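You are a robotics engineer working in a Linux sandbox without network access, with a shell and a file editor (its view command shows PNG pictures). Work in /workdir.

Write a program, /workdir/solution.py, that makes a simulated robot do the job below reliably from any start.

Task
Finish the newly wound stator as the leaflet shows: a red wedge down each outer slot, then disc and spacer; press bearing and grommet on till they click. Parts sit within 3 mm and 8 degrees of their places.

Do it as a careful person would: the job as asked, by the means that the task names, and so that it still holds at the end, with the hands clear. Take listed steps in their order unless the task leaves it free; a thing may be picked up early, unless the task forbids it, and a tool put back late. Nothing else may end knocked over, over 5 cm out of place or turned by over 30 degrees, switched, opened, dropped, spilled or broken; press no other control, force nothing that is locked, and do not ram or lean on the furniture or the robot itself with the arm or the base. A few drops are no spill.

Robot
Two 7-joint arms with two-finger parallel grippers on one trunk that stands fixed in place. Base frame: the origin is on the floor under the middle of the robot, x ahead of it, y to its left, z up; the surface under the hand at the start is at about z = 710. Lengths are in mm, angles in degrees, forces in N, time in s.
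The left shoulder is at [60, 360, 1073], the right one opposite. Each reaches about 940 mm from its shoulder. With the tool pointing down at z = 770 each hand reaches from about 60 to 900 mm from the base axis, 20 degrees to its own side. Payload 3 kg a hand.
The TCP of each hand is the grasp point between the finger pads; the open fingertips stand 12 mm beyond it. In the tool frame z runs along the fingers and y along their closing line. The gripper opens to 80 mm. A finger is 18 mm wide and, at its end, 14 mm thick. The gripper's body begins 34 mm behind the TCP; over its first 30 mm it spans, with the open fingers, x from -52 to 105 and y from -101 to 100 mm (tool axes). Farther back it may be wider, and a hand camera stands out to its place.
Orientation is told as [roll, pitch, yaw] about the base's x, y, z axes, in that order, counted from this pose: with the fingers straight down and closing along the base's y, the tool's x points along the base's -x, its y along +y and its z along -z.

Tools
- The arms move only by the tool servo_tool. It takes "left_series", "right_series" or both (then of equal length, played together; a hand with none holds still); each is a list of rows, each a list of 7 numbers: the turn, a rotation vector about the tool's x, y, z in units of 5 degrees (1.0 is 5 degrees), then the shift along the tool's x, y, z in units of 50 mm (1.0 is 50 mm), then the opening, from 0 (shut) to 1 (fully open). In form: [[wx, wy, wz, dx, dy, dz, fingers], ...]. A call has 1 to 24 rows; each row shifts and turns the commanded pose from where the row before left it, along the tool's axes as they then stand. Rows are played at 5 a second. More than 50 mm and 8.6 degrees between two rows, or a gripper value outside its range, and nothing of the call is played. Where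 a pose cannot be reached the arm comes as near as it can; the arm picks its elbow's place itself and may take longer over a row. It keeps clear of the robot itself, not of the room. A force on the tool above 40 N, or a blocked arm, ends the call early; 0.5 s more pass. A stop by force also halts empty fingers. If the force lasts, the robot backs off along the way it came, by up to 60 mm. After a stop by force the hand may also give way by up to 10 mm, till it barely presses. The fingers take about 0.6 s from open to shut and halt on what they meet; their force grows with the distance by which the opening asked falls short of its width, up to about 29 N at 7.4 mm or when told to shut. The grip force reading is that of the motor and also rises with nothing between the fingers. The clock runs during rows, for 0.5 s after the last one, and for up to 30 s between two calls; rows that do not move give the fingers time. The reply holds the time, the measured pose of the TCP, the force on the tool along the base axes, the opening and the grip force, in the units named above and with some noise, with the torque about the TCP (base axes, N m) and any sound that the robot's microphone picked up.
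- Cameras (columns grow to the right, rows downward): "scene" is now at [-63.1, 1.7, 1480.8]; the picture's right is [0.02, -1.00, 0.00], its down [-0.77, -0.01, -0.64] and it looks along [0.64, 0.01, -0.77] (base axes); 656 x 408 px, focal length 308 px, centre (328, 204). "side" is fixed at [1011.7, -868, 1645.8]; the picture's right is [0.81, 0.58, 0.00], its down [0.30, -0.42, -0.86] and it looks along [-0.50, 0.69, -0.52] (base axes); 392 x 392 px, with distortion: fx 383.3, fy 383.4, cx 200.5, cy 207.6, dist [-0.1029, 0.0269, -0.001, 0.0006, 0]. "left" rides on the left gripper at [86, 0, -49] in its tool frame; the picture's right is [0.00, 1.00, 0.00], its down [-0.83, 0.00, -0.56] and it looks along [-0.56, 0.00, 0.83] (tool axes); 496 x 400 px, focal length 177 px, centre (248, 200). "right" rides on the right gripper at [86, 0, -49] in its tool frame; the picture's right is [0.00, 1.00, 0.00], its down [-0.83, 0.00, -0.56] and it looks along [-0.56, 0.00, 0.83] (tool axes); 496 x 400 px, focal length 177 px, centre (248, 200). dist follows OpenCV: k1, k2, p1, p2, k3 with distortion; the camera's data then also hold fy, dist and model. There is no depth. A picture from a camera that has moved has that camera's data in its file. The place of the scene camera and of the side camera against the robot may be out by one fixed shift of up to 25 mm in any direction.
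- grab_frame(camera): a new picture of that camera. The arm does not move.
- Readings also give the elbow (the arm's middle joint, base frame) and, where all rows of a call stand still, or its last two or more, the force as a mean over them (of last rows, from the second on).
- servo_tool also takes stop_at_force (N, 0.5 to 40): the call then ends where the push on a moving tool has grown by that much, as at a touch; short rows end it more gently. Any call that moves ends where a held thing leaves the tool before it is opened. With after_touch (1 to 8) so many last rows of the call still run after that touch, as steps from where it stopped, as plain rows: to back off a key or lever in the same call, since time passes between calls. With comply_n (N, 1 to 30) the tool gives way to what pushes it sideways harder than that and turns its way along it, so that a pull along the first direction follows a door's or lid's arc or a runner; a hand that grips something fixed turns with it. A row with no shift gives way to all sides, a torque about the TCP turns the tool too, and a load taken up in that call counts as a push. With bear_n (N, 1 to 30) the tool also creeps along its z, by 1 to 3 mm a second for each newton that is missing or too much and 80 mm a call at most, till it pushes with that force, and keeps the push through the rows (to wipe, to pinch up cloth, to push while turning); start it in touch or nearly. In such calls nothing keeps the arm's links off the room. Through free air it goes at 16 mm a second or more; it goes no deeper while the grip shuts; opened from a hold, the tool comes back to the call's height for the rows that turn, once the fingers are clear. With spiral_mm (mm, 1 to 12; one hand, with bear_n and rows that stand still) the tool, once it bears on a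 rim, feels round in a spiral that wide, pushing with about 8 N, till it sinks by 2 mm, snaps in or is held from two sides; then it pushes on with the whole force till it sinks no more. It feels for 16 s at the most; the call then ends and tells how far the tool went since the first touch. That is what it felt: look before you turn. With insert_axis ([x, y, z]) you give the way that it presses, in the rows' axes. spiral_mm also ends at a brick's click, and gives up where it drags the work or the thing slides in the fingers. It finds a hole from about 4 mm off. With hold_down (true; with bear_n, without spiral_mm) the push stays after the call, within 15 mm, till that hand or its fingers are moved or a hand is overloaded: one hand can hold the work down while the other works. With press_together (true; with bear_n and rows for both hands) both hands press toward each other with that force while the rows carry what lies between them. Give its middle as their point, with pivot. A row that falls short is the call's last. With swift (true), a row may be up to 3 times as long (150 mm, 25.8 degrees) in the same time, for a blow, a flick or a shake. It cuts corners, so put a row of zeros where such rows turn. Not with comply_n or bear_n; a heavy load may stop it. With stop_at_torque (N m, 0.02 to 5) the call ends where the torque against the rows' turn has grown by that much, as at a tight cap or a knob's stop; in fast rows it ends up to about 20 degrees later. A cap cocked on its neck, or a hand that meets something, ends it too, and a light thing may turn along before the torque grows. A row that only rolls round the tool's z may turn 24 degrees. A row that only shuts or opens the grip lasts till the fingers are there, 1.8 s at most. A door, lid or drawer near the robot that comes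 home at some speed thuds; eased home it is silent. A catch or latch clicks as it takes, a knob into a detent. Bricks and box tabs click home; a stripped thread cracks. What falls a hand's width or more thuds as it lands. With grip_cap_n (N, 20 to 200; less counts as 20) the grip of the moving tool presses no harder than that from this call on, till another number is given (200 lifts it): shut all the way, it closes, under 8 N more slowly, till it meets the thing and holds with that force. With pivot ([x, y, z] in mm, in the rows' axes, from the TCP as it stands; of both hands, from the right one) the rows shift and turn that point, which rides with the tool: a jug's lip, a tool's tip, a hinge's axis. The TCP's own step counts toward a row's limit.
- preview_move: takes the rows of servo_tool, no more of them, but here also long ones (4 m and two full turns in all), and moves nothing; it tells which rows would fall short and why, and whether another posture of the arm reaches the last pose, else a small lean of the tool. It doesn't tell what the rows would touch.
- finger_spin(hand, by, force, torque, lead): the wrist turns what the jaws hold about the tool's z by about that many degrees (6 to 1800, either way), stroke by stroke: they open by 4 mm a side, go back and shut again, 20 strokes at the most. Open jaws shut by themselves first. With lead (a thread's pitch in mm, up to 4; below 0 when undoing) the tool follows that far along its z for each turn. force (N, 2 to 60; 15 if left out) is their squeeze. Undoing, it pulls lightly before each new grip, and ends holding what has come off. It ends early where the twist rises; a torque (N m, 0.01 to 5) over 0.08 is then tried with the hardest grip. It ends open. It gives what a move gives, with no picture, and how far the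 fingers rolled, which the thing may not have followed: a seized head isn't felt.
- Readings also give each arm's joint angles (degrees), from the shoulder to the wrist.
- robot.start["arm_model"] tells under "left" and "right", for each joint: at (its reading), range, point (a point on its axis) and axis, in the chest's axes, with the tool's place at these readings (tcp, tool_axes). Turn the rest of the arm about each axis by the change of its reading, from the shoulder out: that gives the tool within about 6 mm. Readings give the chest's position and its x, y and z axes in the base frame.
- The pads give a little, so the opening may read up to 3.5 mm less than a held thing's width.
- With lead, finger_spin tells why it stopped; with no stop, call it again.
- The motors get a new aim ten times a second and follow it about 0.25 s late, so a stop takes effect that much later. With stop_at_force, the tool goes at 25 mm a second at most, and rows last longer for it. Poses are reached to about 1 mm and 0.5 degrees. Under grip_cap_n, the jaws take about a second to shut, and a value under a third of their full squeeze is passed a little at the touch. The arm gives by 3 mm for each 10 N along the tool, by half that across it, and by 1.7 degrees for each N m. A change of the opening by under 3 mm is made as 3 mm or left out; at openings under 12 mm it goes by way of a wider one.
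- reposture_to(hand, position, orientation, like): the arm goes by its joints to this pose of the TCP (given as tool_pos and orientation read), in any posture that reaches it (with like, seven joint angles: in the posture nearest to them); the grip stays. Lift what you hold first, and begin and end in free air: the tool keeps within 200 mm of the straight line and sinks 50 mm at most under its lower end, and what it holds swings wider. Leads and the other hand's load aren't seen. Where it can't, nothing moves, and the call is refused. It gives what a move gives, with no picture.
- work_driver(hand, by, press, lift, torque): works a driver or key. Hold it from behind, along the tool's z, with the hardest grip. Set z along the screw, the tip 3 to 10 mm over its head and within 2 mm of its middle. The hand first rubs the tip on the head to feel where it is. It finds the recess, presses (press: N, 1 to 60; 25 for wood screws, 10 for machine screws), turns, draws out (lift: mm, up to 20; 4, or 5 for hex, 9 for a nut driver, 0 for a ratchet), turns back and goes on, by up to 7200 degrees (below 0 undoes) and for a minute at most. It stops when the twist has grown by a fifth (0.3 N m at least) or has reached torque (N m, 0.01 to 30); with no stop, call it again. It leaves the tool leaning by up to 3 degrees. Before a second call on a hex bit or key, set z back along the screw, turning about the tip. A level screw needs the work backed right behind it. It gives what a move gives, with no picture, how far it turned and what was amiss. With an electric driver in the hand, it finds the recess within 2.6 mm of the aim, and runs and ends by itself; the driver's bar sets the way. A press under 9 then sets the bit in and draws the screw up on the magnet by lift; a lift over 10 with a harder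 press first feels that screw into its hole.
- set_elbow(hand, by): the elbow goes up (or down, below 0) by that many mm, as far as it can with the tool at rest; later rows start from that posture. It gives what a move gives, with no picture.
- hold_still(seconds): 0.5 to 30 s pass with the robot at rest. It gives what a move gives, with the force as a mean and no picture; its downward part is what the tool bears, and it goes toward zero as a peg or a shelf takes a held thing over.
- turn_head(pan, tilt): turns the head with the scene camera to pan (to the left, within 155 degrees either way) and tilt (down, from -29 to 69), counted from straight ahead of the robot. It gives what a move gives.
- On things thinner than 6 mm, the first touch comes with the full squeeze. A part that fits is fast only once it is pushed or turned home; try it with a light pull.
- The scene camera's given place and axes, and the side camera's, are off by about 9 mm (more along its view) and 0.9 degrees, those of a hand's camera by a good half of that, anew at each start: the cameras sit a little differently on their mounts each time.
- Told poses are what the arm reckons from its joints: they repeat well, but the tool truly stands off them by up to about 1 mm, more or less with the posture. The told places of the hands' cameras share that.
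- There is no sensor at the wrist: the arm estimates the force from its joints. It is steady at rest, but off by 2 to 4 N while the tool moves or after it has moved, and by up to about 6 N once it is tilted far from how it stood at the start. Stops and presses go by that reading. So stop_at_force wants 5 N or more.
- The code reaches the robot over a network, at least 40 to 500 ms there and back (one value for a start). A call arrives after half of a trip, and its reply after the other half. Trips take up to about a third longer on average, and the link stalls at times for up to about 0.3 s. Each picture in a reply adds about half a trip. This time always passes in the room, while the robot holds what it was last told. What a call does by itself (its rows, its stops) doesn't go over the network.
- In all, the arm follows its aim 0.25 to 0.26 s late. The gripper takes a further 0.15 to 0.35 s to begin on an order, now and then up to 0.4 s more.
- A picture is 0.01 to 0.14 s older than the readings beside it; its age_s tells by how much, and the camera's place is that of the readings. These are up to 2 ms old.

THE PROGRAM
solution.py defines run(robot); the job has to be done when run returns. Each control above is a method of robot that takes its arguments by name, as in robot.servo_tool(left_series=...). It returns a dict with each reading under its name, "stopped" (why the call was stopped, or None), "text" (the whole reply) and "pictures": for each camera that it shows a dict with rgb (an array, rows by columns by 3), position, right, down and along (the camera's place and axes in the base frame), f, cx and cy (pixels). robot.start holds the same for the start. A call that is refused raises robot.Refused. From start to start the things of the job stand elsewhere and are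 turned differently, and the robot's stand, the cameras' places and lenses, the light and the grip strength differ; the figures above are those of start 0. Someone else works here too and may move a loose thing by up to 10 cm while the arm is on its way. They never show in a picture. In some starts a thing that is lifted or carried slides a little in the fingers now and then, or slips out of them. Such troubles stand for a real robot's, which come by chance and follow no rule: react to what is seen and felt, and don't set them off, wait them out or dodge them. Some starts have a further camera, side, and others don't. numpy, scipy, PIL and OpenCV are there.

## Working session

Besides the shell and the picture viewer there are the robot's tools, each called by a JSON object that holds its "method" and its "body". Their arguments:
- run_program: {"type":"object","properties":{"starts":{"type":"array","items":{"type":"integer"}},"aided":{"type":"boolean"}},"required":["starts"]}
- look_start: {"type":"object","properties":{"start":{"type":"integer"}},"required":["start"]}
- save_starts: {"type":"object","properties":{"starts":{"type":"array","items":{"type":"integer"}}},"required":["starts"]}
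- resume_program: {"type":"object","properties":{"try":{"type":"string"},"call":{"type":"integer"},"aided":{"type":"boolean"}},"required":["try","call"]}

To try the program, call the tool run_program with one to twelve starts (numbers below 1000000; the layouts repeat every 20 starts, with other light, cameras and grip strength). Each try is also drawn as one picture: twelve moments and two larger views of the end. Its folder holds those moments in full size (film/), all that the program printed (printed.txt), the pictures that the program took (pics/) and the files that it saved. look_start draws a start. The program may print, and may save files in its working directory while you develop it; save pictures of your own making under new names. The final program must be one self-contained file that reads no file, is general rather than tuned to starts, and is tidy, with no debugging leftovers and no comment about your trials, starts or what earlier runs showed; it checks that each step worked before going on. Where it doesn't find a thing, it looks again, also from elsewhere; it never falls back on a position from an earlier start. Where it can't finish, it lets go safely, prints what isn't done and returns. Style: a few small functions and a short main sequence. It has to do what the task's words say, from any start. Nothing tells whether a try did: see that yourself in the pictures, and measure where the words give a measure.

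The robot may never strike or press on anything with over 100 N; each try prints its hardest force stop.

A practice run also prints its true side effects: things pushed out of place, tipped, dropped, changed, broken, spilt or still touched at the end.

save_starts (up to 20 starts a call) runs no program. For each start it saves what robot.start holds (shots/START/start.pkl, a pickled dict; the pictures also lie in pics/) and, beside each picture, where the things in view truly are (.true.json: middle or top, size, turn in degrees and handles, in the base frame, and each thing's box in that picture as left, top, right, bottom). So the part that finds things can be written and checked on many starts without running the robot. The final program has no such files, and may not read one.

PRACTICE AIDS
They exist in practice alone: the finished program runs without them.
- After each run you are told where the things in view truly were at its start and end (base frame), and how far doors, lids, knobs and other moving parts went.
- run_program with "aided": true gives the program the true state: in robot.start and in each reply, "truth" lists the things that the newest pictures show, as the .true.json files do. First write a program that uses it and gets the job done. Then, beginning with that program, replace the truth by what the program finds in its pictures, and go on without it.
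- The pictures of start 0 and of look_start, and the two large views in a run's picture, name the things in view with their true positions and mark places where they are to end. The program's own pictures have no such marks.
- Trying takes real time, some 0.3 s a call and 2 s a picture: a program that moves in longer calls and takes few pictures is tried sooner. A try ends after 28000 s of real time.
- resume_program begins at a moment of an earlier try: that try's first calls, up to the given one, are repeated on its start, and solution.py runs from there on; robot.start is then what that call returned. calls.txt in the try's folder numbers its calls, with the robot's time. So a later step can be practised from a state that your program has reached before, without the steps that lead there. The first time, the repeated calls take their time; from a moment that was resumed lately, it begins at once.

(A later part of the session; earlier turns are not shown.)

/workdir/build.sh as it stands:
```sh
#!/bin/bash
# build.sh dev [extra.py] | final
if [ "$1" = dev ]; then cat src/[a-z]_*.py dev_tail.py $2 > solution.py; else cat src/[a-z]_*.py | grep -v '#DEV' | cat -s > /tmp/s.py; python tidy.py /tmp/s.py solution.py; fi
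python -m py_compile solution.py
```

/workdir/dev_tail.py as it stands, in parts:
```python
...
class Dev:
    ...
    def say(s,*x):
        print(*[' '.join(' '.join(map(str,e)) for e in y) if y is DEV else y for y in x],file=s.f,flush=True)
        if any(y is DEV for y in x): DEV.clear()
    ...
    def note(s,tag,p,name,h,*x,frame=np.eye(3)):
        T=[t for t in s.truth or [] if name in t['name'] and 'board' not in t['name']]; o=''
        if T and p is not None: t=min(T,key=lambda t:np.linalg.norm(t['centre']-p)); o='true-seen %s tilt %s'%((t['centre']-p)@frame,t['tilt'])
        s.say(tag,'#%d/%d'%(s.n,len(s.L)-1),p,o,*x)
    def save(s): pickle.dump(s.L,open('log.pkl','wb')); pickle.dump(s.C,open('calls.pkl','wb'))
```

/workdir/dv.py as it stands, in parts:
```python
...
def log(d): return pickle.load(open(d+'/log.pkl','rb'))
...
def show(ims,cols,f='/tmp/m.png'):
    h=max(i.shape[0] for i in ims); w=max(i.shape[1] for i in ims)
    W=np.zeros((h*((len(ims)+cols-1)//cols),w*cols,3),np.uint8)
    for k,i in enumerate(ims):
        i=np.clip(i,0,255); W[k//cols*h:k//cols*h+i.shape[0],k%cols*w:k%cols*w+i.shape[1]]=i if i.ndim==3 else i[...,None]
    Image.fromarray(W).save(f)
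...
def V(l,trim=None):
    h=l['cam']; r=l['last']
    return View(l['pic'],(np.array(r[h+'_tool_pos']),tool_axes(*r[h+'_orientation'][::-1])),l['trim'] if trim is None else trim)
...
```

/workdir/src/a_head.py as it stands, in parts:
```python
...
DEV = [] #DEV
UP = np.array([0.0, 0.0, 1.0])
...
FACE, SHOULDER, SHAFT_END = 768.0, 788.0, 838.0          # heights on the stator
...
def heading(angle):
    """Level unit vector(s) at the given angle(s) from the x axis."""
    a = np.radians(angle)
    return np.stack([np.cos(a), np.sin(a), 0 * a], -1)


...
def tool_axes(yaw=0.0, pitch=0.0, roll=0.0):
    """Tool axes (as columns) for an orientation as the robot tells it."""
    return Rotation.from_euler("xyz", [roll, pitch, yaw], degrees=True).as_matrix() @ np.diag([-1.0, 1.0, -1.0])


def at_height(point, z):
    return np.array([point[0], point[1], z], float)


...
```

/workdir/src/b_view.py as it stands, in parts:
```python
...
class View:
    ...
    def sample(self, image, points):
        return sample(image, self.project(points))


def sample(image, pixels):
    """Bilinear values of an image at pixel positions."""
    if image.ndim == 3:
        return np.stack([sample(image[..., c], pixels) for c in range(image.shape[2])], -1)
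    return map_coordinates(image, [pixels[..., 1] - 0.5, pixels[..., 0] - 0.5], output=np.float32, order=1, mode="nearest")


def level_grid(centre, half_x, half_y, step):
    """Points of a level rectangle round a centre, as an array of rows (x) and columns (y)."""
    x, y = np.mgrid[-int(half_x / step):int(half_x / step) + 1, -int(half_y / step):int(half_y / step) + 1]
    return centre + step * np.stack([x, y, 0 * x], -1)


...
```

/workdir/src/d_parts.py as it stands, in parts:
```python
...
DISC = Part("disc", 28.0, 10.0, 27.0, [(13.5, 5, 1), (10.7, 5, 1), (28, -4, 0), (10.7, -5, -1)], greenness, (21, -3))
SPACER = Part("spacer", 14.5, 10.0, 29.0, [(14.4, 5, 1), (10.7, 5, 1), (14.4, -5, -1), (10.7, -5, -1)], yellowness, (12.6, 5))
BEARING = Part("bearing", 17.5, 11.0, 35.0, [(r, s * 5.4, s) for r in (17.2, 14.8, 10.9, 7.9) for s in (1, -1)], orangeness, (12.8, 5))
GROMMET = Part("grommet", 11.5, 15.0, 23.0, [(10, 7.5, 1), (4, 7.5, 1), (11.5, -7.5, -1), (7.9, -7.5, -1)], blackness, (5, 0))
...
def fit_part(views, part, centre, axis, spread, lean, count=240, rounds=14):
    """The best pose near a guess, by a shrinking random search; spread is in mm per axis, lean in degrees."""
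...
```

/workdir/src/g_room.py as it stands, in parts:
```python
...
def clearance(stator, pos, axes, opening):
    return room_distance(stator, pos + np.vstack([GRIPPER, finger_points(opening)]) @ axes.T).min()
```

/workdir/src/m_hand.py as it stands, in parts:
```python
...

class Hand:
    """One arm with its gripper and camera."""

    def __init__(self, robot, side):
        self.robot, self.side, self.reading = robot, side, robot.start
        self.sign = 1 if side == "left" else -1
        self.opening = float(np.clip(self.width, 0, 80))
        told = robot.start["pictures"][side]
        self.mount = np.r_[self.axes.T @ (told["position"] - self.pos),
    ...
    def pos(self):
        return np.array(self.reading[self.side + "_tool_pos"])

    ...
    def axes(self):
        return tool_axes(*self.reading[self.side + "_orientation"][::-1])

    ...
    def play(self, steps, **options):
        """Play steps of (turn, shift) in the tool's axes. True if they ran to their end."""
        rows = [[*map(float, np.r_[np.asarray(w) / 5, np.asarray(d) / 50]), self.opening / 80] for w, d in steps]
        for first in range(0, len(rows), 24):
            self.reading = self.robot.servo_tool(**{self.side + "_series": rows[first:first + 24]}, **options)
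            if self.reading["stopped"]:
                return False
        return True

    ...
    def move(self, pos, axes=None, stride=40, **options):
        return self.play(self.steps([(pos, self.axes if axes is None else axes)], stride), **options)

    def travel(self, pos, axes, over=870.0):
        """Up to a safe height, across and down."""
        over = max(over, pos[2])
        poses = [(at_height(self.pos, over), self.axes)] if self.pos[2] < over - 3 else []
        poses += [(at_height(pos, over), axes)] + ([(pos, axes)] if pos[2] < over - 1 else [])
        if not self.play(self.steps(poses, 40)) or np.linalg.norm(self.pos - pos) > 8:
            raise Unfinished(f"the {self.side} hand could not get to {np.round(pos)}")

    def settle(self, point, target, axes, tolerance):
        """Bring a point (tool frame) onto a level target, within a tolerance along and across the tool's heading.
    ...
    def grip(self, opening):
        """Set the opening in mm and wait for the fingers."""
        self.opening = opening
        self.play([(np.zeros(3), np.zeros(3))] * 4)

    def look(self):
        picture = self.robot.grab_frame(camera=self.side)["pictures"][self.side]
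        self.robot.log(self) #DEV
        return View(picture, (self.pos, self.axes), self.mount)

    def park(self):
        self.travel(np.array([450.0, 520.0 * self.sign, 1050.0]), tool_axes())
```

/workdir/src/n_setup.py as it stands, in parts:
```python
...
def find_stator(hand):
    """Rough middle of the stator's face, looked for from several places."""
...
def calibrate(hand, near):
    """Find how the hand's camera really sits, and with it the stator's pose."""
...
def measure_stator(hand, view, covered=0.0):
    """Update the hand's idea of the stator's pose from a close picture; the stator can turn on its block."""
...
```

```bash
cd /workdir; cat > nt.sh <<'E'
#!/bin/bash
# compact notes
sed 's/#\([0-9]*\)\/\([0-9]*\) \[[^]]*\]/#\1\/\2/; s/true-seen/t-s/; s/\. / /g; s/\.\]/]/g' $1 | grep -v "^  done" | tr -s ' ' | cut -c1-${2:-170}
E
chmod +x nt.sh; ./nt.sh runs/017_start1/notes.txt; echo; ./nt.sh runs/017_start6/notes.txt | tail -42
```

```text
right [ 89 -1 -48.6 -26.6 -26.2 86.5] [515 99.6 767.8 0 0 -0 ]
left [ 83.5 4.6 -49.5 -27.1 -27.3 86.9] [516.1 99.9 767.9 0 0 0 ]
take #49/20 t-s [-0.4 0.4 -0.3] tilt 0 1.4 rack 0.85 [ 0.3 -2.3 -0.6] settle 2 [ 89 47 -45 131 -48 -9 105]
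 slid [0 0.3 3.2] #52/21 t-s [-2.4 0.7 -4.5] tilt 2 face 117 held 0.79
 slot -15 depth 5.0 True [ 0.4 0.5 -5 ] [515.9 99.9 767.7 -0.1] settle 4 [ 79 52 -46 110 12 45 108]
take #68/24 t-s [-1.7 0.2 1.2] tilt 0 1.7 rack 0.83 [-1.2 0.1 -0.6] settle 1 [ 90 48 -40 130 -13 -5 76]
 slid [-0 0.3 1.2] #71/25 t-s [-2.3 0.7 0 ] tilt 1 face 119 held 0.91
 slot -45 depth -0.2 False [ 0.7 -0.7 0.2] [515.8 99.8 767.9 -0.1] settle 1 [ 84 46 -46 121 3 25 90]
 slid [ 0 -0.2 0.1] #76/26 t-s [-1.8 0.7 -0.3] tilt 0 face 123 held 0.91
 slot -45 depth 6.4 True [ 0.1 0.2 -6.4] [516.1 99.9 767.9 -0.1] settle 1 [ 84 47 -46 121 3 24 90]
take #89/29 t-s [-0.7 0.2 1 ] tilt 0 1.4 rack 0.84 [-1 0.6 -0.5] settle 1 [ 90 48 -38 126 -9 -2 74]
 slid [0 0.1 2.9] #92/30 t-s [-1.7 0.8 -2.2] tilt 0 face 123 held 0.85
 slot -75 depth 5.1 True [ 0.3 0.5 -5.1] [515.9 99.2 768 -0.6] settle 0 [ 83 41 -43 132 -6 2 72]
take #106/33 t-s [-0.2 0.3 0 ] tilt 0 1.4 rack 0.83 [-0 0.7 0.8] settle 2 [ 43 53 18 92 -72 40 112]
 slid [-0 0.1 2.3] #109/34 t-s [-0.5 -0.1 -1.9] tilt 0 face 102 held 0.8
 slot 15 depth 5.7 True [-0.3 -0.4 -5.7] [515.1 99.5 767.7 -0.6] settle 0 [ 74 69 -40 65 14 72 119]
take #122/37 t-s [-0.6 0.3 0.6] tilt 0 1.7 rack 0.81 [-0.6 -0.3 1.1] settle 2 [ 87 62 -32 90 -3 23 76]
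 slot 45 depth 8.0 True [-0.2 -0.3 -8 ] [515 99.2 767.7 -0.6] face 97 held 0.43 settle 1 [ 81 62 -40 82 7 51 99]
take #139/41 t-s [-0 0.3 0.6] tilt 0 1.4 rack 0.8 [-0.6 -0.6 0 ] settle 2 [ 86 65 -31 81 -2 28 75]
 slid [ 0 -0 1.6] #142/42 t-s [-0.3 -0.1 -1.1] tilt 0 face 101 held 0.7
 slot 75 depth 6.9 True [-0.3 -0.2 -6.9] [514.9 99.5 767.9 -0.6] settle 0 [ 85 55 -37 98 1 27 78]
take #156/45 t-s [ 0.1 -0.4 -0.4] tilt 0 1.4 rack 0.95 [ 0.4 1.7 -2 ] settle 2 [ 148 -62 -122 118 -43 63 56]
 slid [ 0.8 0.1 -0 ] #159/46 t-s [-1.3 -0.6 0.1] tilt 1 face 157 held 0.93 held 0.93
 slot -105 depth 7.3 True [ 0.9 0.2 -7.3] [514.5 99.7 767.9 -0.5] settle 0 [ 164 -71 -117 98 -39 67 73]
take #171/49 t-s [ 0.3 -0.4 -0.1] tilt 0 1.4 rack 0.96 [ 0.1 1 -1.5] settle 1 [ 140 -66 -119 121 -50 67 58]
 slid [ 0.2 -0 0 ] #174/50 t-s [-0.8 0.2 0.1] tilt 0 face 148 held 0.95 held 0.95
 slot -135 depth 7.2 True [ 0.6 0 -7.2] [514.5 99.6 768.2 -0.6] settle 2 [ 159 -65 -120 114 -39 41 102]
take #188/53 t-s [ 0.6 -0.5 -0 ] tilt 0 1.4 rack 0.95 [ 0 1 -1.4] settle 1 [ 135 -66 -118 123 -51 68 56]
#190 ['right hand out of reach, approached as far as the arm can: row 13 (row 13: joint 1, 7 at its end (1 is at the shoulder); short by 10.0 mm and 3.0 degrees)']
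Traceback (most recent call last):
 File "solution.py", line 720, in run
 if held is None or not set_wedge(hand, side * angle, *held): robot.say('LOST',DEV)
 ~~~~~~~~~^^^^^^^^^^^^^^^^^^^^^^^^^^^
 File "solution.py", line 679, in set_wedge
 hand.travel(mouth + 25 * UP - axes @ tip, axes, over=850)
 ~~~~~~~~~~~^^^^^^^^^^^^^^^^^^^^^^^^^^^^^^^^^^^^^^^^^^^^^^
 File "solution.py", line 536, in travel
 raise Unfinished(f"the {self.side} hand could not get to {np.round(pos)}")
<run_path>.Unfinished: the right hand could not get to [456 78 824]


 slid [ 0 -0.1 2.9] #87/29 t-s [-0.5 0.5 -3.2] tilt 0 face 112 held 0.87
 slot -75 depth 5.7 True [-0.2 -0 -5.7] [565.2 -50.1 769.1 0.9] settle 4 [ 72 50 -29 100 -15 23 83]
take #104/32 t-s [-1 -0 0.2] tilt 0 1.5 rack 0.79 [-0.2 1.6 2.1] settle 1 [ 36 42 8 112 -84 24 119]
 slid [ 0 -0.2 2.7] #107/33 t-s [ 0.7 0.3 -2.7] tilt 0 face 100 held 0.91
 slot 15 depth 5.0 True [ 0.1 -0.5 -5 ] [565.4 -49.8 768.2 0.7] settle 4 [ 68 56 -38 92 5 54 112]
take #125/36 t-s [-1.4 0.3 1.3] tilt 0 1.8 rack 0.86 [-1.3 -0.4 -0.4] settle 3 [ 78 50 -32 114 -19 4 79]
 slid [0 0 2.5] #128/37 t-s [-1.2 -0.2 -1.5] tilt 0 face 101 held 0.83
 slot 45 depth 5.7 True [ 0.7 0 -5.7] [565.7 -50.4 767.6 0.5] settle 2 [ 73 50 -37 105 -4 32 95]
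take #142/40 t-s [-1.6 0.2 0.9] tilt 0 1.8 rack 0.83 [-0.9 1.3 0.5] settle 1 [ 78 52 -30 108 -16 9 77]
 slid [0 0.3 2.2] #145/41 t-s [-2.1 -0.6 -2.9] tilt 0 face 97 held 0.76
 slot 75 depth -0.5 False [ 1.1 -0.4 0.5] [565.6 -49.9 768 0.6] settle 5 [ 73 44 -36 118 -15 10 77]
 slid [ 0 -0.1 -0.3] #154/42 t-s [-2.2 -0.5 -2.6] tilt 0 face 99 held 0.84
 slot 75 depth 5.7 True [ 0.8 -0.1 -5.7] [566 -49.7 768.2 0.6] settle 1 [ 74 45 -36 118 -14 10 77]
take #168/45 t-s [ 1.2 0.7 -1.1] tilt 0 1.5 rack 0.92 [ 1.1 -1.9 -0.6] settle 1 [ 135 -58 -125 116 -45 69 40]
 slid [0.3 0.4 0 ] #171/46 t-s [ 0.9 -1.3 -1.4] tilt 0 face 159 held 0.92 held 0.92
 slot -105 depth -2.1 False [ 0.5 -0.8 2.1] [564.8 -49.5 767.1 0.9] settle 0 [ 151 -61 -122 103 -33 70 57]
 slid [-0 -0.1 0 ] #175/47 t-s [ 0.8 -0.4 -0.8] tilt 0 face 157 held 0.92 held 0.92
 slot -105 depth -2.0 False [ 1.1 -0.7 2 ] [564.7 -49.6 767.2 1 ] settle 1 [ 150 -61 -121 103 -34 70 57]
 slid [-0 0 -0] #180/48 t-s [ 1.2 -0.5 -1.4] tilt 0 face 157 held 0.93 held 0.93
 slot -105 depth -1.9 False [ 0.4 -0.3 1.9] [564.6 -49.5 767.1 1 ] settle 1 [ 150 -62 -121 103 -34 70 57]
 slid [-0.1 -0 0 ] #185/49 t-s [ 2.1 -0.3 -1.2] tilt 0 face 158 held 0.92 held 0.91
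 slot -105 depth -1.8 False [-0.2 -0.3 1.8] [563.7 -50 767.2 0.9] settle 5 [ 150 -62 -121 104 -34 70 58]
 slid [ 0.7 0 -0 ] #194/50 t-s [ 1.1 -1 -1.5] tilt 0 face 157 held 0.93 held 0.93
 slot -105 depth 8.9 True [ 0.1 -0.8 -8.9] [564.6 -49.4 767.4 1 ] settle 0 [ 151 -63 -122 103 -35 69 58]
take #207/53 t-s [ 1 1.1 -1.4] tilt 0 1.5 rack 0.91 [ 1.4 -0.7 -1 ] settle 2 [ 131 -59 -124 116 -47 71 37]
 slid [-0.1 0.4 0 ] #210/54 t-s [ 1.4 0 -0.2] tilt 0 face 146 held 0.84 held 0.84
 slot -135 depth 2.6 False [ 0.3 0.4 -2.6] [564.2 -49.4 766.7 1 ] settle 0 [ 144 -57 -122 119 -29 47 82]
 slid [ 0.3 -0.2 0 ] #214/55 t-s [ 0.2 -0.1 -0.7] tilt 0 face 144 held 0.88 held 0.88
 slot -135 depth 8.1 True [-0.2 0.1 -8.1] [565.1 -49.9 766.9 0.8] settle 0 [ 144 -57 -122 119 -29 45 82]
take #226/58 t-s [ 1.6 0.5 -0.5] tilt 0 1.5 rack 0.92 [ 0.5 2.2 -1.4] settle 1 [ 127 -59 -124 116 -48 72 35]
#228 ['stopped in row 6 (right hand): the held thing left the tool; the commanded pose is now the measured one']
Traceback (most recent call last):
 File "solution.py", line 720, in run
 if held is None or not set_wedge(hand, side * angle, *held): robot.say('LOST',DEV)
 ~~~~~~~~~^^^^^^^^^^^^^^^^^^^^^^^^^^^
 File "solution.py", line 679, in set_wedge
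 hand.travel(mouth + 25 * UP - axes @ tip, axes, over=850)
 ~~~~~~~~~~~^^^^^^^^^^^^^^^^^^^^^^^^^^^^^^^^^^^^^^^^^^^^^^
 File "solution.py", line 536, in travel
 raise Unfinished(f"the {self.side} hand could not get to {np.round(pos)}")
<run_path>.Unfinished: the right hand could not get to [507 -73 822]
```

```bash
cd /workdir && python - <<'E'
from dv import *
L=log('runs/017_start6')
ims=[]
for i in (8,17):
    v=V(L[i]); st=L[i]['stator']; sg=1 if L[i]['cam']=='left' else -1
    g=level_grid(np.array([st[0],st[1]+sg*200,730.]),110,130,0.4)
    im=v.sample(v.rgb,g)[::-1,::-1].copy()
    for k in range(0,im.shape[0],25): im[k,:8]=255
    for k in range(0,im.shape[1],25): im[:8,k]=255
    ims.append(im); print(L[i]['cam'],v.tool[0])
show(ims,2)
E
sed -n 1,200p exp/e9.py | head -60
```

```text
right [ 573.5 -300.   879.9]
left [575.5 199.6 879.9]
def run(robot):
    SR=np.array([565.47,-50.22]); A=Arm(robot,'right'); A.quiet=True
    xy=(614,-247); R=ori(0,0,0); p=np.array([*xy,731.])
    A.move([*xy,880],R,g=.7); A.move(p+30*Z,R); A.move(p,R,step=10); settle(A,p,R)
    A.grip(0); print('grip',A.w,A.p); h=A.p[2]-718; offx=614-A.p[0]
    A.move([*xy,880],R); A.move([*SR,880],R); A.shot()
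    out=[]
    for dx,dy in [(0,0),(1,0),(-1,0),(0,1),(0,-1),(-1,1),(-1,-1),(1,1),(1,-1),(0,0),(-2,0),(2,0),(0,2),(0,-2),(0,0)]:
        q=np.array([SR[0]+dx,SR[1]+dy,838+h+3])
        A.move(q,R); A.hold(); p0=A.p; F0=A.F
        A.rows([[0,0,0,0,0,1/50,0]]*5+[[0]*7]*2); rr=A.shot()
        print('%5.1f %5.1f'%tuple(p0[:2]-SR),'->',np.round(A.p-[*SR,838+h],1),'dF',np.round(A.F-F0,1),near(rr,'bearing',A.p))
        A.rows([[0,0,0,0,0,-5/50,0]])
    save()
```

View /tmp/m.png

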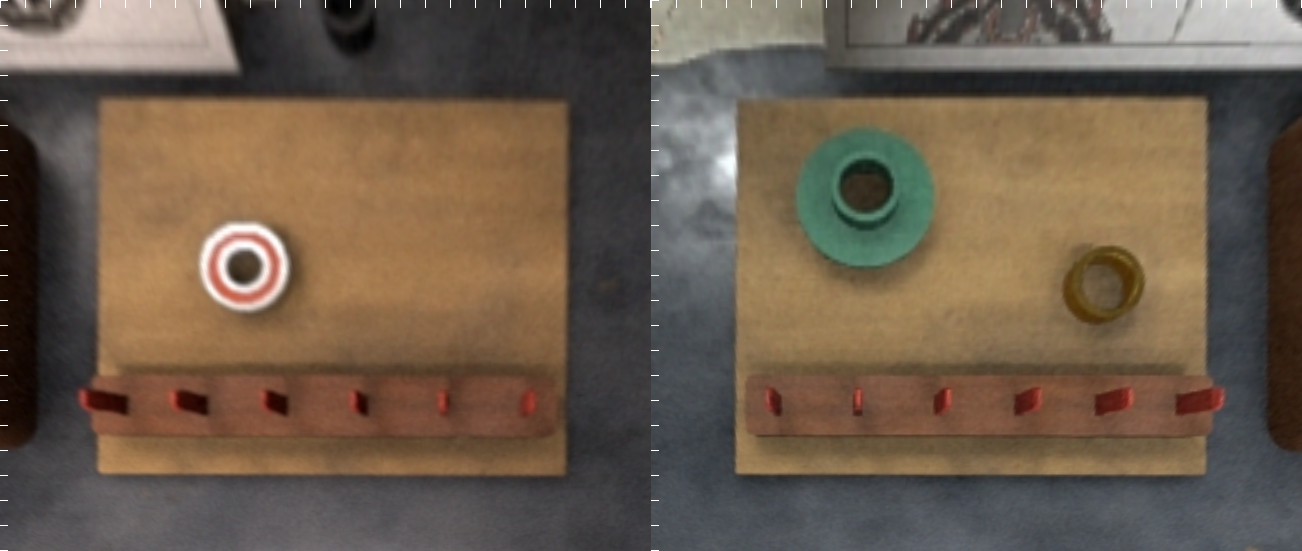

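```bash
cd /workdir && python - <<'E'
s=open('src/m_hand.py').read()
s=s.replace('''class Hand:''','''class Slipped(Exception):
    """The thing in the fingers has left them."""


class Hand:''')
s=s.replace('''            if self.reading["stopped"]:
                return False''','''            if "held thing left" in self.reading["text"]:
                raise Slipped
            if self.reading["stopped"]:
                return False''')
a=s.index('    def park')
s=s[:a]+'''    def park(self):
        """Out of the other hand's way, and back into the arm's plain posture."""
        self.move(at_height(self.pos, max(self.pos[2], 950)))
        self.reading = self.robot.reposture_to(hand=self.side, position=[540, 560 * self.sign, 1000], orientation=[0, 0, 0],
                                               like=[-22 * self.sign, 5, 0, 128, 0, 47, -22 * self.sign])

'''
open('src/m_hand.py','w').write(s)
E
cat > exp/x2.py <<'E'

def truth(robot,name):
    return [t for t in robot.truth if name in t['name'] and 'board' not in t['name']]
def tr(robot,hand,part):
    hand.look(); T=truth(robot,part.name); return [(np.array(t['centre'])-[*hand.stator[:2],0],t['tilt']) for t in T]
def run(robot):
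    robot=Dev(robot)
    left, right = Hand(robot, "left"), Hand(robot, "right")
    rng=np.random.default_rng(int(robot.start['left_tool_pos'][0]))
    try:
        left.park(); robot.say(left.reading['left_joint angles'])
        near = find_stator(right)
        for hand,parts in ((left,(DISC,SPACER)),(right,(BEARING,GROMMET))):
            (right if hand is left else left).park()
            calibrate(hand, near)
            for part in parts:
                hand.opening=part.grip+14
                hand.travel(at_height(near+[0,hand.sign*200,0],900),tool_axes()); hand.look()
                c=np.array(truth(robot,part.name)[0]['centre'],float)+[0,0,.3]
                yaws=np.arange(-80,81,5.); cl=[min(12,clearance(hand.stator,at_height(c,735),tool_axes(y),part.grip+12))-abs(y)/50 for y in yaws]
                A=tool_axes(yaws[np.argmax(cl)])
                hand.travel(c+70*UP+A@[0,0,0]+[0,50*hand.sign,0],A); v=[hand.look()]
                hand.move(c+50*UP,A); v.append(hand.look())
                pl=fit_part(v,part,c,UP,[1.5,1.5,.5],1)
                robot.note(part.name,pl.centre,part.name,hand,pl.score,max(cl))
                top=pl.centre[2]+part.height/2
                hand.settle(np.zeros(3),at_height(pl.centre,top+15),A,(.4,.5))
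                hand.move(at_height(hand.pos,top-part.height+8),A,stride=1.5,stop_at_force=5)
                floor=hand.pos[2]-12; depth=8 if part is DISC else part.height
                robot.say(' touch',floor,hand.force)
                over={'disc':4,'spacer':4,'bearing':10,'grommet':10}[part.name]
                hand.settle(np.zeros(3),at_height(pl.centre,floor+12+depth-over),A,(.4,.5))
                hand.grip(0); over=floor+12+depth-hand.pos[2]; off=(hand.axes.T@(pl.centre-hand.pos))[0]
                robot.say(' grip',hand.width,'overlap %.1f off %.1f'%(over,off))
                bottom=np.array([off,0,12-over+part.height])
                hand.move(hand.pos+20*UP,stride=8)
                A=tool_axes()
                hand.travel(at_height(hand.stator,850)-A@bottom,A,over=870)
                v=hand.look(); measure_stator(hand,v,covered=0 if part is DISC else 30)
                e=1.3*heading(rng.uniform(0,360)); robot.say(' err',e,DEV,hand.stator)
                gate={'disc':SHOULDER,'spacer':SHOULDER,'bearing':SHAFT_END,'grommet':SHAFT_END}[part.name]
                tgt=at_height(hand.stator,gate+2)+e
                hand.move(tgt-A@bottom,A,stride=8,stop_at_force=8)
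                hand.settle(bottom,tgt,A,(.3,.3))
                robot.say(' before',hand.pos,tr(robot,hand,part))
                t0=hand.reading['time_s']
                hand.play([(np.zeros(3),np.zeros(3))]*2,bear_n=8,spiral_mm=3)
                robot.say(' spiral %.1fs'%(hand.reading['time_s']-t0),hand.pos,hand.force,hand.width,tr(robot,hand,part),[l for l in hand.reading['text'].split('\n') if 'spiral' in l or 'sank' in l or 'touch' in l])
                hand.grip(part.grip+12); hand.move(hand.pos+25*UP)
                robot.say(' released',tr(robot,hand,part))
                if part in (BEARING,GROMMET):
                    hand.move(at_height(hand.stator,870),A); hand.grip(18 if part is BEARING else 0)
                    hand.move(at_height(hand.stator,800),A,stride=3,stop_at_force=6)
                    robot.say(' touch',hand.pos,hand.force,tr(robot,hand,part))
                    for f in (10,15,20,25,30):
                        hand.play([(np.zeros(3),np.zeros(3))]*8,bear_n=f)
                        robot.say(' bear',f,hand.pos,hand.force,tr(robot,hand,part))
                    hand.move(at_height(hand.pos,880),A,stride=10)
                    robot.say(' end',tr(robot,hand,part))
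    except Exception as e:
        import traceback; robot.say(traceback.format_exc())
    finally:
        robot.save()
E
./build.sh dev exp/x2.py
```

```text
(no output)
```

{"method": "run_program", "body": {"starts": [2,22,4], "aided": true}}

```text
start 2: the program ran to its end; ended at 146 s after 106 calls; force stops 0; side effects: wedge bearing on the floor; wedge stator is still touched; picture: runs/018_start2/film.png
truly, at the start (base frame, mm): long red wedge middle [508.0, -111.0, 735.0], turned -89.0 degrees; long red wedge middle [513.0, 248.0, 735.0], turned -90.0 degrees; long red wedge middle [509.0, -143.0, 735.0], turned -89.0 degrees; long red wedge middle [513.0, 216.0, 735.0], turned -90.0 degrees; long red wedge middle [509.0, -175.0, 735.0], turned -89.0 degrees; long red wedge middle [513.0, 184.0, 735.0], turned -90.0 degrees; long red wedge middle [513.0, 152.0, 735.0], turned -90.0 degrees; long red wedge middle [513.0, 120.0, 735.0], turned -90.0 degrees; green insulating disc middle [597.0, 245.0, 731.0], turned -90.0 degrees; brass spacer middle [581.0, 154.0, 723.0], turned 45.0 degrees; orange sealed bearing middle [623.0, -157.0, 723.0], turned -79.0 degrees; black grommet middle [606.0, -263.0, 725.0], turned -143.0 degrees; wedge and bearing board middle [562.0, -189.0, 720.0], turned -89.0 degrees; newly wound stator middle [565.0, 0.0, 781.0], turned -90.0 degrees; wedge and disc board middle [565.0, 200.0, 720.0], turned -90.0 degrees; wedging block middle [565.0, 0.0, 730.0], turned -90.0 degrees
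truly, at the end (base frame, mm): long red wedge middle [508.0, -111.0, 735.0], turned -89.0 degrees; long red wedge middle [509.0, -143.0, 735.0], turned -89.0 degrees; long red wedge middle [513.0, 216.0, 735.0], turned -90.0 degrees; long red wedge middle [509.0, -175.0, 735.0], turned -89.0 degrees; long red wedge middle [513.0, 184.0, 735.0], turned -90.0 degrees; long red wedge middle [510.0, -207.0, 735.0], turned -89.0 degrees; long red wedge middle [513.0, 152.0, 735.0], turned -90.0 degrees; long red wedge middle [513.0, 120.0, 735.0], turned -90.0 degrees; green insulating disc middle [565.0, 1.0, 773.0], turned -93.0 degrees; brass spacer middle [565.0, 1.0, 783.0], turned 11.0 degrees; orange sealed bearing middle [313.0, -107.0, 728.0], turned 30.0 degrees; black grommet middle [606.0, -263.0, 725.0], turned -143.0 degrees; newly wound stator middle [566.0, 1.0, 782.0], turned -90.0 degrees; wedging block middle [565.0, 0.0, 730.0], turned -90.0 degrees; stator leaflet middle [756.0, 52.0, 844.0], turned -90.0 degrees; wedge and bearing board middle [562.0, -189.0, 720.0], turned -89.0 degrees

start 22: the program ran to its end; ended at 216 s after 163 calls; force stops 1, the hardest at 40 N; side effects: none; picture: runs/018_start22/film.png
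truly, at the start (base frame, mm): long red wedge middle [508.0, -111.0, 735.0], turned -89.0 degrees; long red wedge middle [508.0, -143.0, 735.0], turned -89.0 degrees; long red wedge middle [509.0, -175.0, 735.0], turned -89.0 degrees; long red wedge middle [513.0, 184.0, 735.0], turned -90.0 degrees; long red wedge middle [510.0, -207.0, 735.0], turned -89.0 degrees; long red wedge middle [513.0, 152.0, 735.0], turned -90.0 degrees; long red wedge middle [511.0, -239.0, 735.0], turned -89.0 degrees; long red wedge middle [513.0, 120.0, 735.0], turned -90.0 degrees; long red wedge middle [511.0, -271.0, 735.0], turned -89.0 degrees; green insulating disc middle [597.0, 245.0, 731.0], turned -90.0 degrees; brass spacer middle [581.0, 154.0, 723.0], turned 45.0 degrees; orange sealed bearing middle [623.0, -157.0, 723.0], turned -79.0 degrees; black grommet middle [606.0, -264.0, 725.0], turned -143.0 degrees; wedge and bearing board middle [562.0, -190.0, 720.0], turned -89.0 degrees; newly wound stator middle [565.0, 0.0, 781.0], turned -90.0 degrees; wedge and disc board middle [565.0, 200.0, 720.0], turned -90.0 degrees
truly, at the end (base frame, mm): long red wedge middle [508.0, -111.0, 735.0], turned -89.0 degrees; long red wedge middle [509.0, -143.0, 735.0], turned -89.0 degrees; long red wedge middle [513.0, 216.0, 735.0], turned -90.0 degrees; long red wedge middle [509.0, -175.0, 735.0], turned -89.0 degrees; long red wedge middle [513.0, 184.0, 735.0], turned -90.0 degrees; long red wedge middle [510.0, -207.0, 735.0], turned -89.0 degrees; long red wedge middle [513.0, 152.0, 735.0], turned -90.0 degrees; long red wedge middle [511.0, -239.0, 735.0], turned -89.0 degrees; long red wedge middle [513.0, 120.0, 735.0], turned -90.0 degrees; long red wedge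 middle [511.0, -271.0, 735.0], turned -89.0 degrees; green insulating disc middle [565.0, 0.0, 773.0], turned -89.0 degrees; brass spacer middle [564.0, 0.0, 783.0], turned 12.0 degrees; orange sealed bearing middle [565.0, 0.0, 794.0], turned -66.0 degrees; black grommet middle [565.0, 0.0, 835.0], turned -148.0 degrees; newly wound stator middle [565.0, 0.0, 781.0], turned -90.0 degrees; wedging block middle [565.0, 0.0, 730.0], turned -90.0 degrees

start 4: the program ran to its end; ended at 264 s after 169 calls; force stops 0; side effects: none; picture: runs/018_start4/film.png
truly, at the start (base frame, mm): long red wedge middle [463.0, 152.0, 735.0], turned -90.0 degrees; long red wedge middle [463.0, 120.0, 735.0], turned -90.0 degrees; green insulating disc middle [547.0, 245.0, 731.0], turned -90.0 degrees; brass spacer middle [500.0, 106.0, 723.0], turned 25.0 degrees; orange sealed bearing middle [524.0, -199.0, 723.0], turned 122.0 degrees; black grommet middle [546.0, -121.0, 725.0], turned 148.0 degrees; wedge and bearing board middle [509.0, -216.0, 720.0], turned -90.0 degrees; stator leaflet middle [706.0, 52.0, 844.0], turned -90.0 degrees; newly wound stator middle [515.0, 0.0, 781.0], turned -90.0 degrees; wedging block middle [515.0, 0.0, 730.0], turned -90.0 degrees; wedge and disc board middle [515.0, 200.0, 720.0], turned -90.0 degrees; copper wire middle [630.0, 483.0, 718.0]
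truly, at the end (base frame, mm): long red wedge middle [456.0, -136.0, 735.0], turned -90.0 degrees; long red wedge middle [457.0, -168.0, 735.0], turned -90.0 degrees; long red wedge middle [463.0, 216.0, 735.0], turned -90.0 degrees; long red wedge middle [457.0, -200.0, 735.0], turned -90.0 degrees; long red wedge middle [463.0, 184.0, 735.0], turned -90.0 degrees; long red wedge middle [463.0, 152.0, 735.0], turned -90.0 degrees; long red wedge middle [463.0, 120.0, 735.0], turned -90.0 degrees; green insulating disc middle [515.0, 0.0, 773.0], turned -89.0 degrees; brass spacer middle [515.0, 0.0, 783.0], turned 72.0 degrees; orange sealed bearing middle [515.0, 0.0, 794.0], turned 118.0 degrees; black grommet middle [515.0, 0.0, 835.0], turned 176.0 degrees; newly wound stator middle [515.0, 0.0, 781.0], turned -90.0 degrees; wedging block middle [515.0, 0.0, 730.0], turned -90.0 degrees; stator leaflet middle [706.0, 52.0, 844.0], turned -90.0 degrees; wedge and disc board middle [515.0, 200.0, 720.0], turned -90.0 degrees; wedge and bearing board middle [509.0, -216.0, 720.0], turned -90.0 degrees
```

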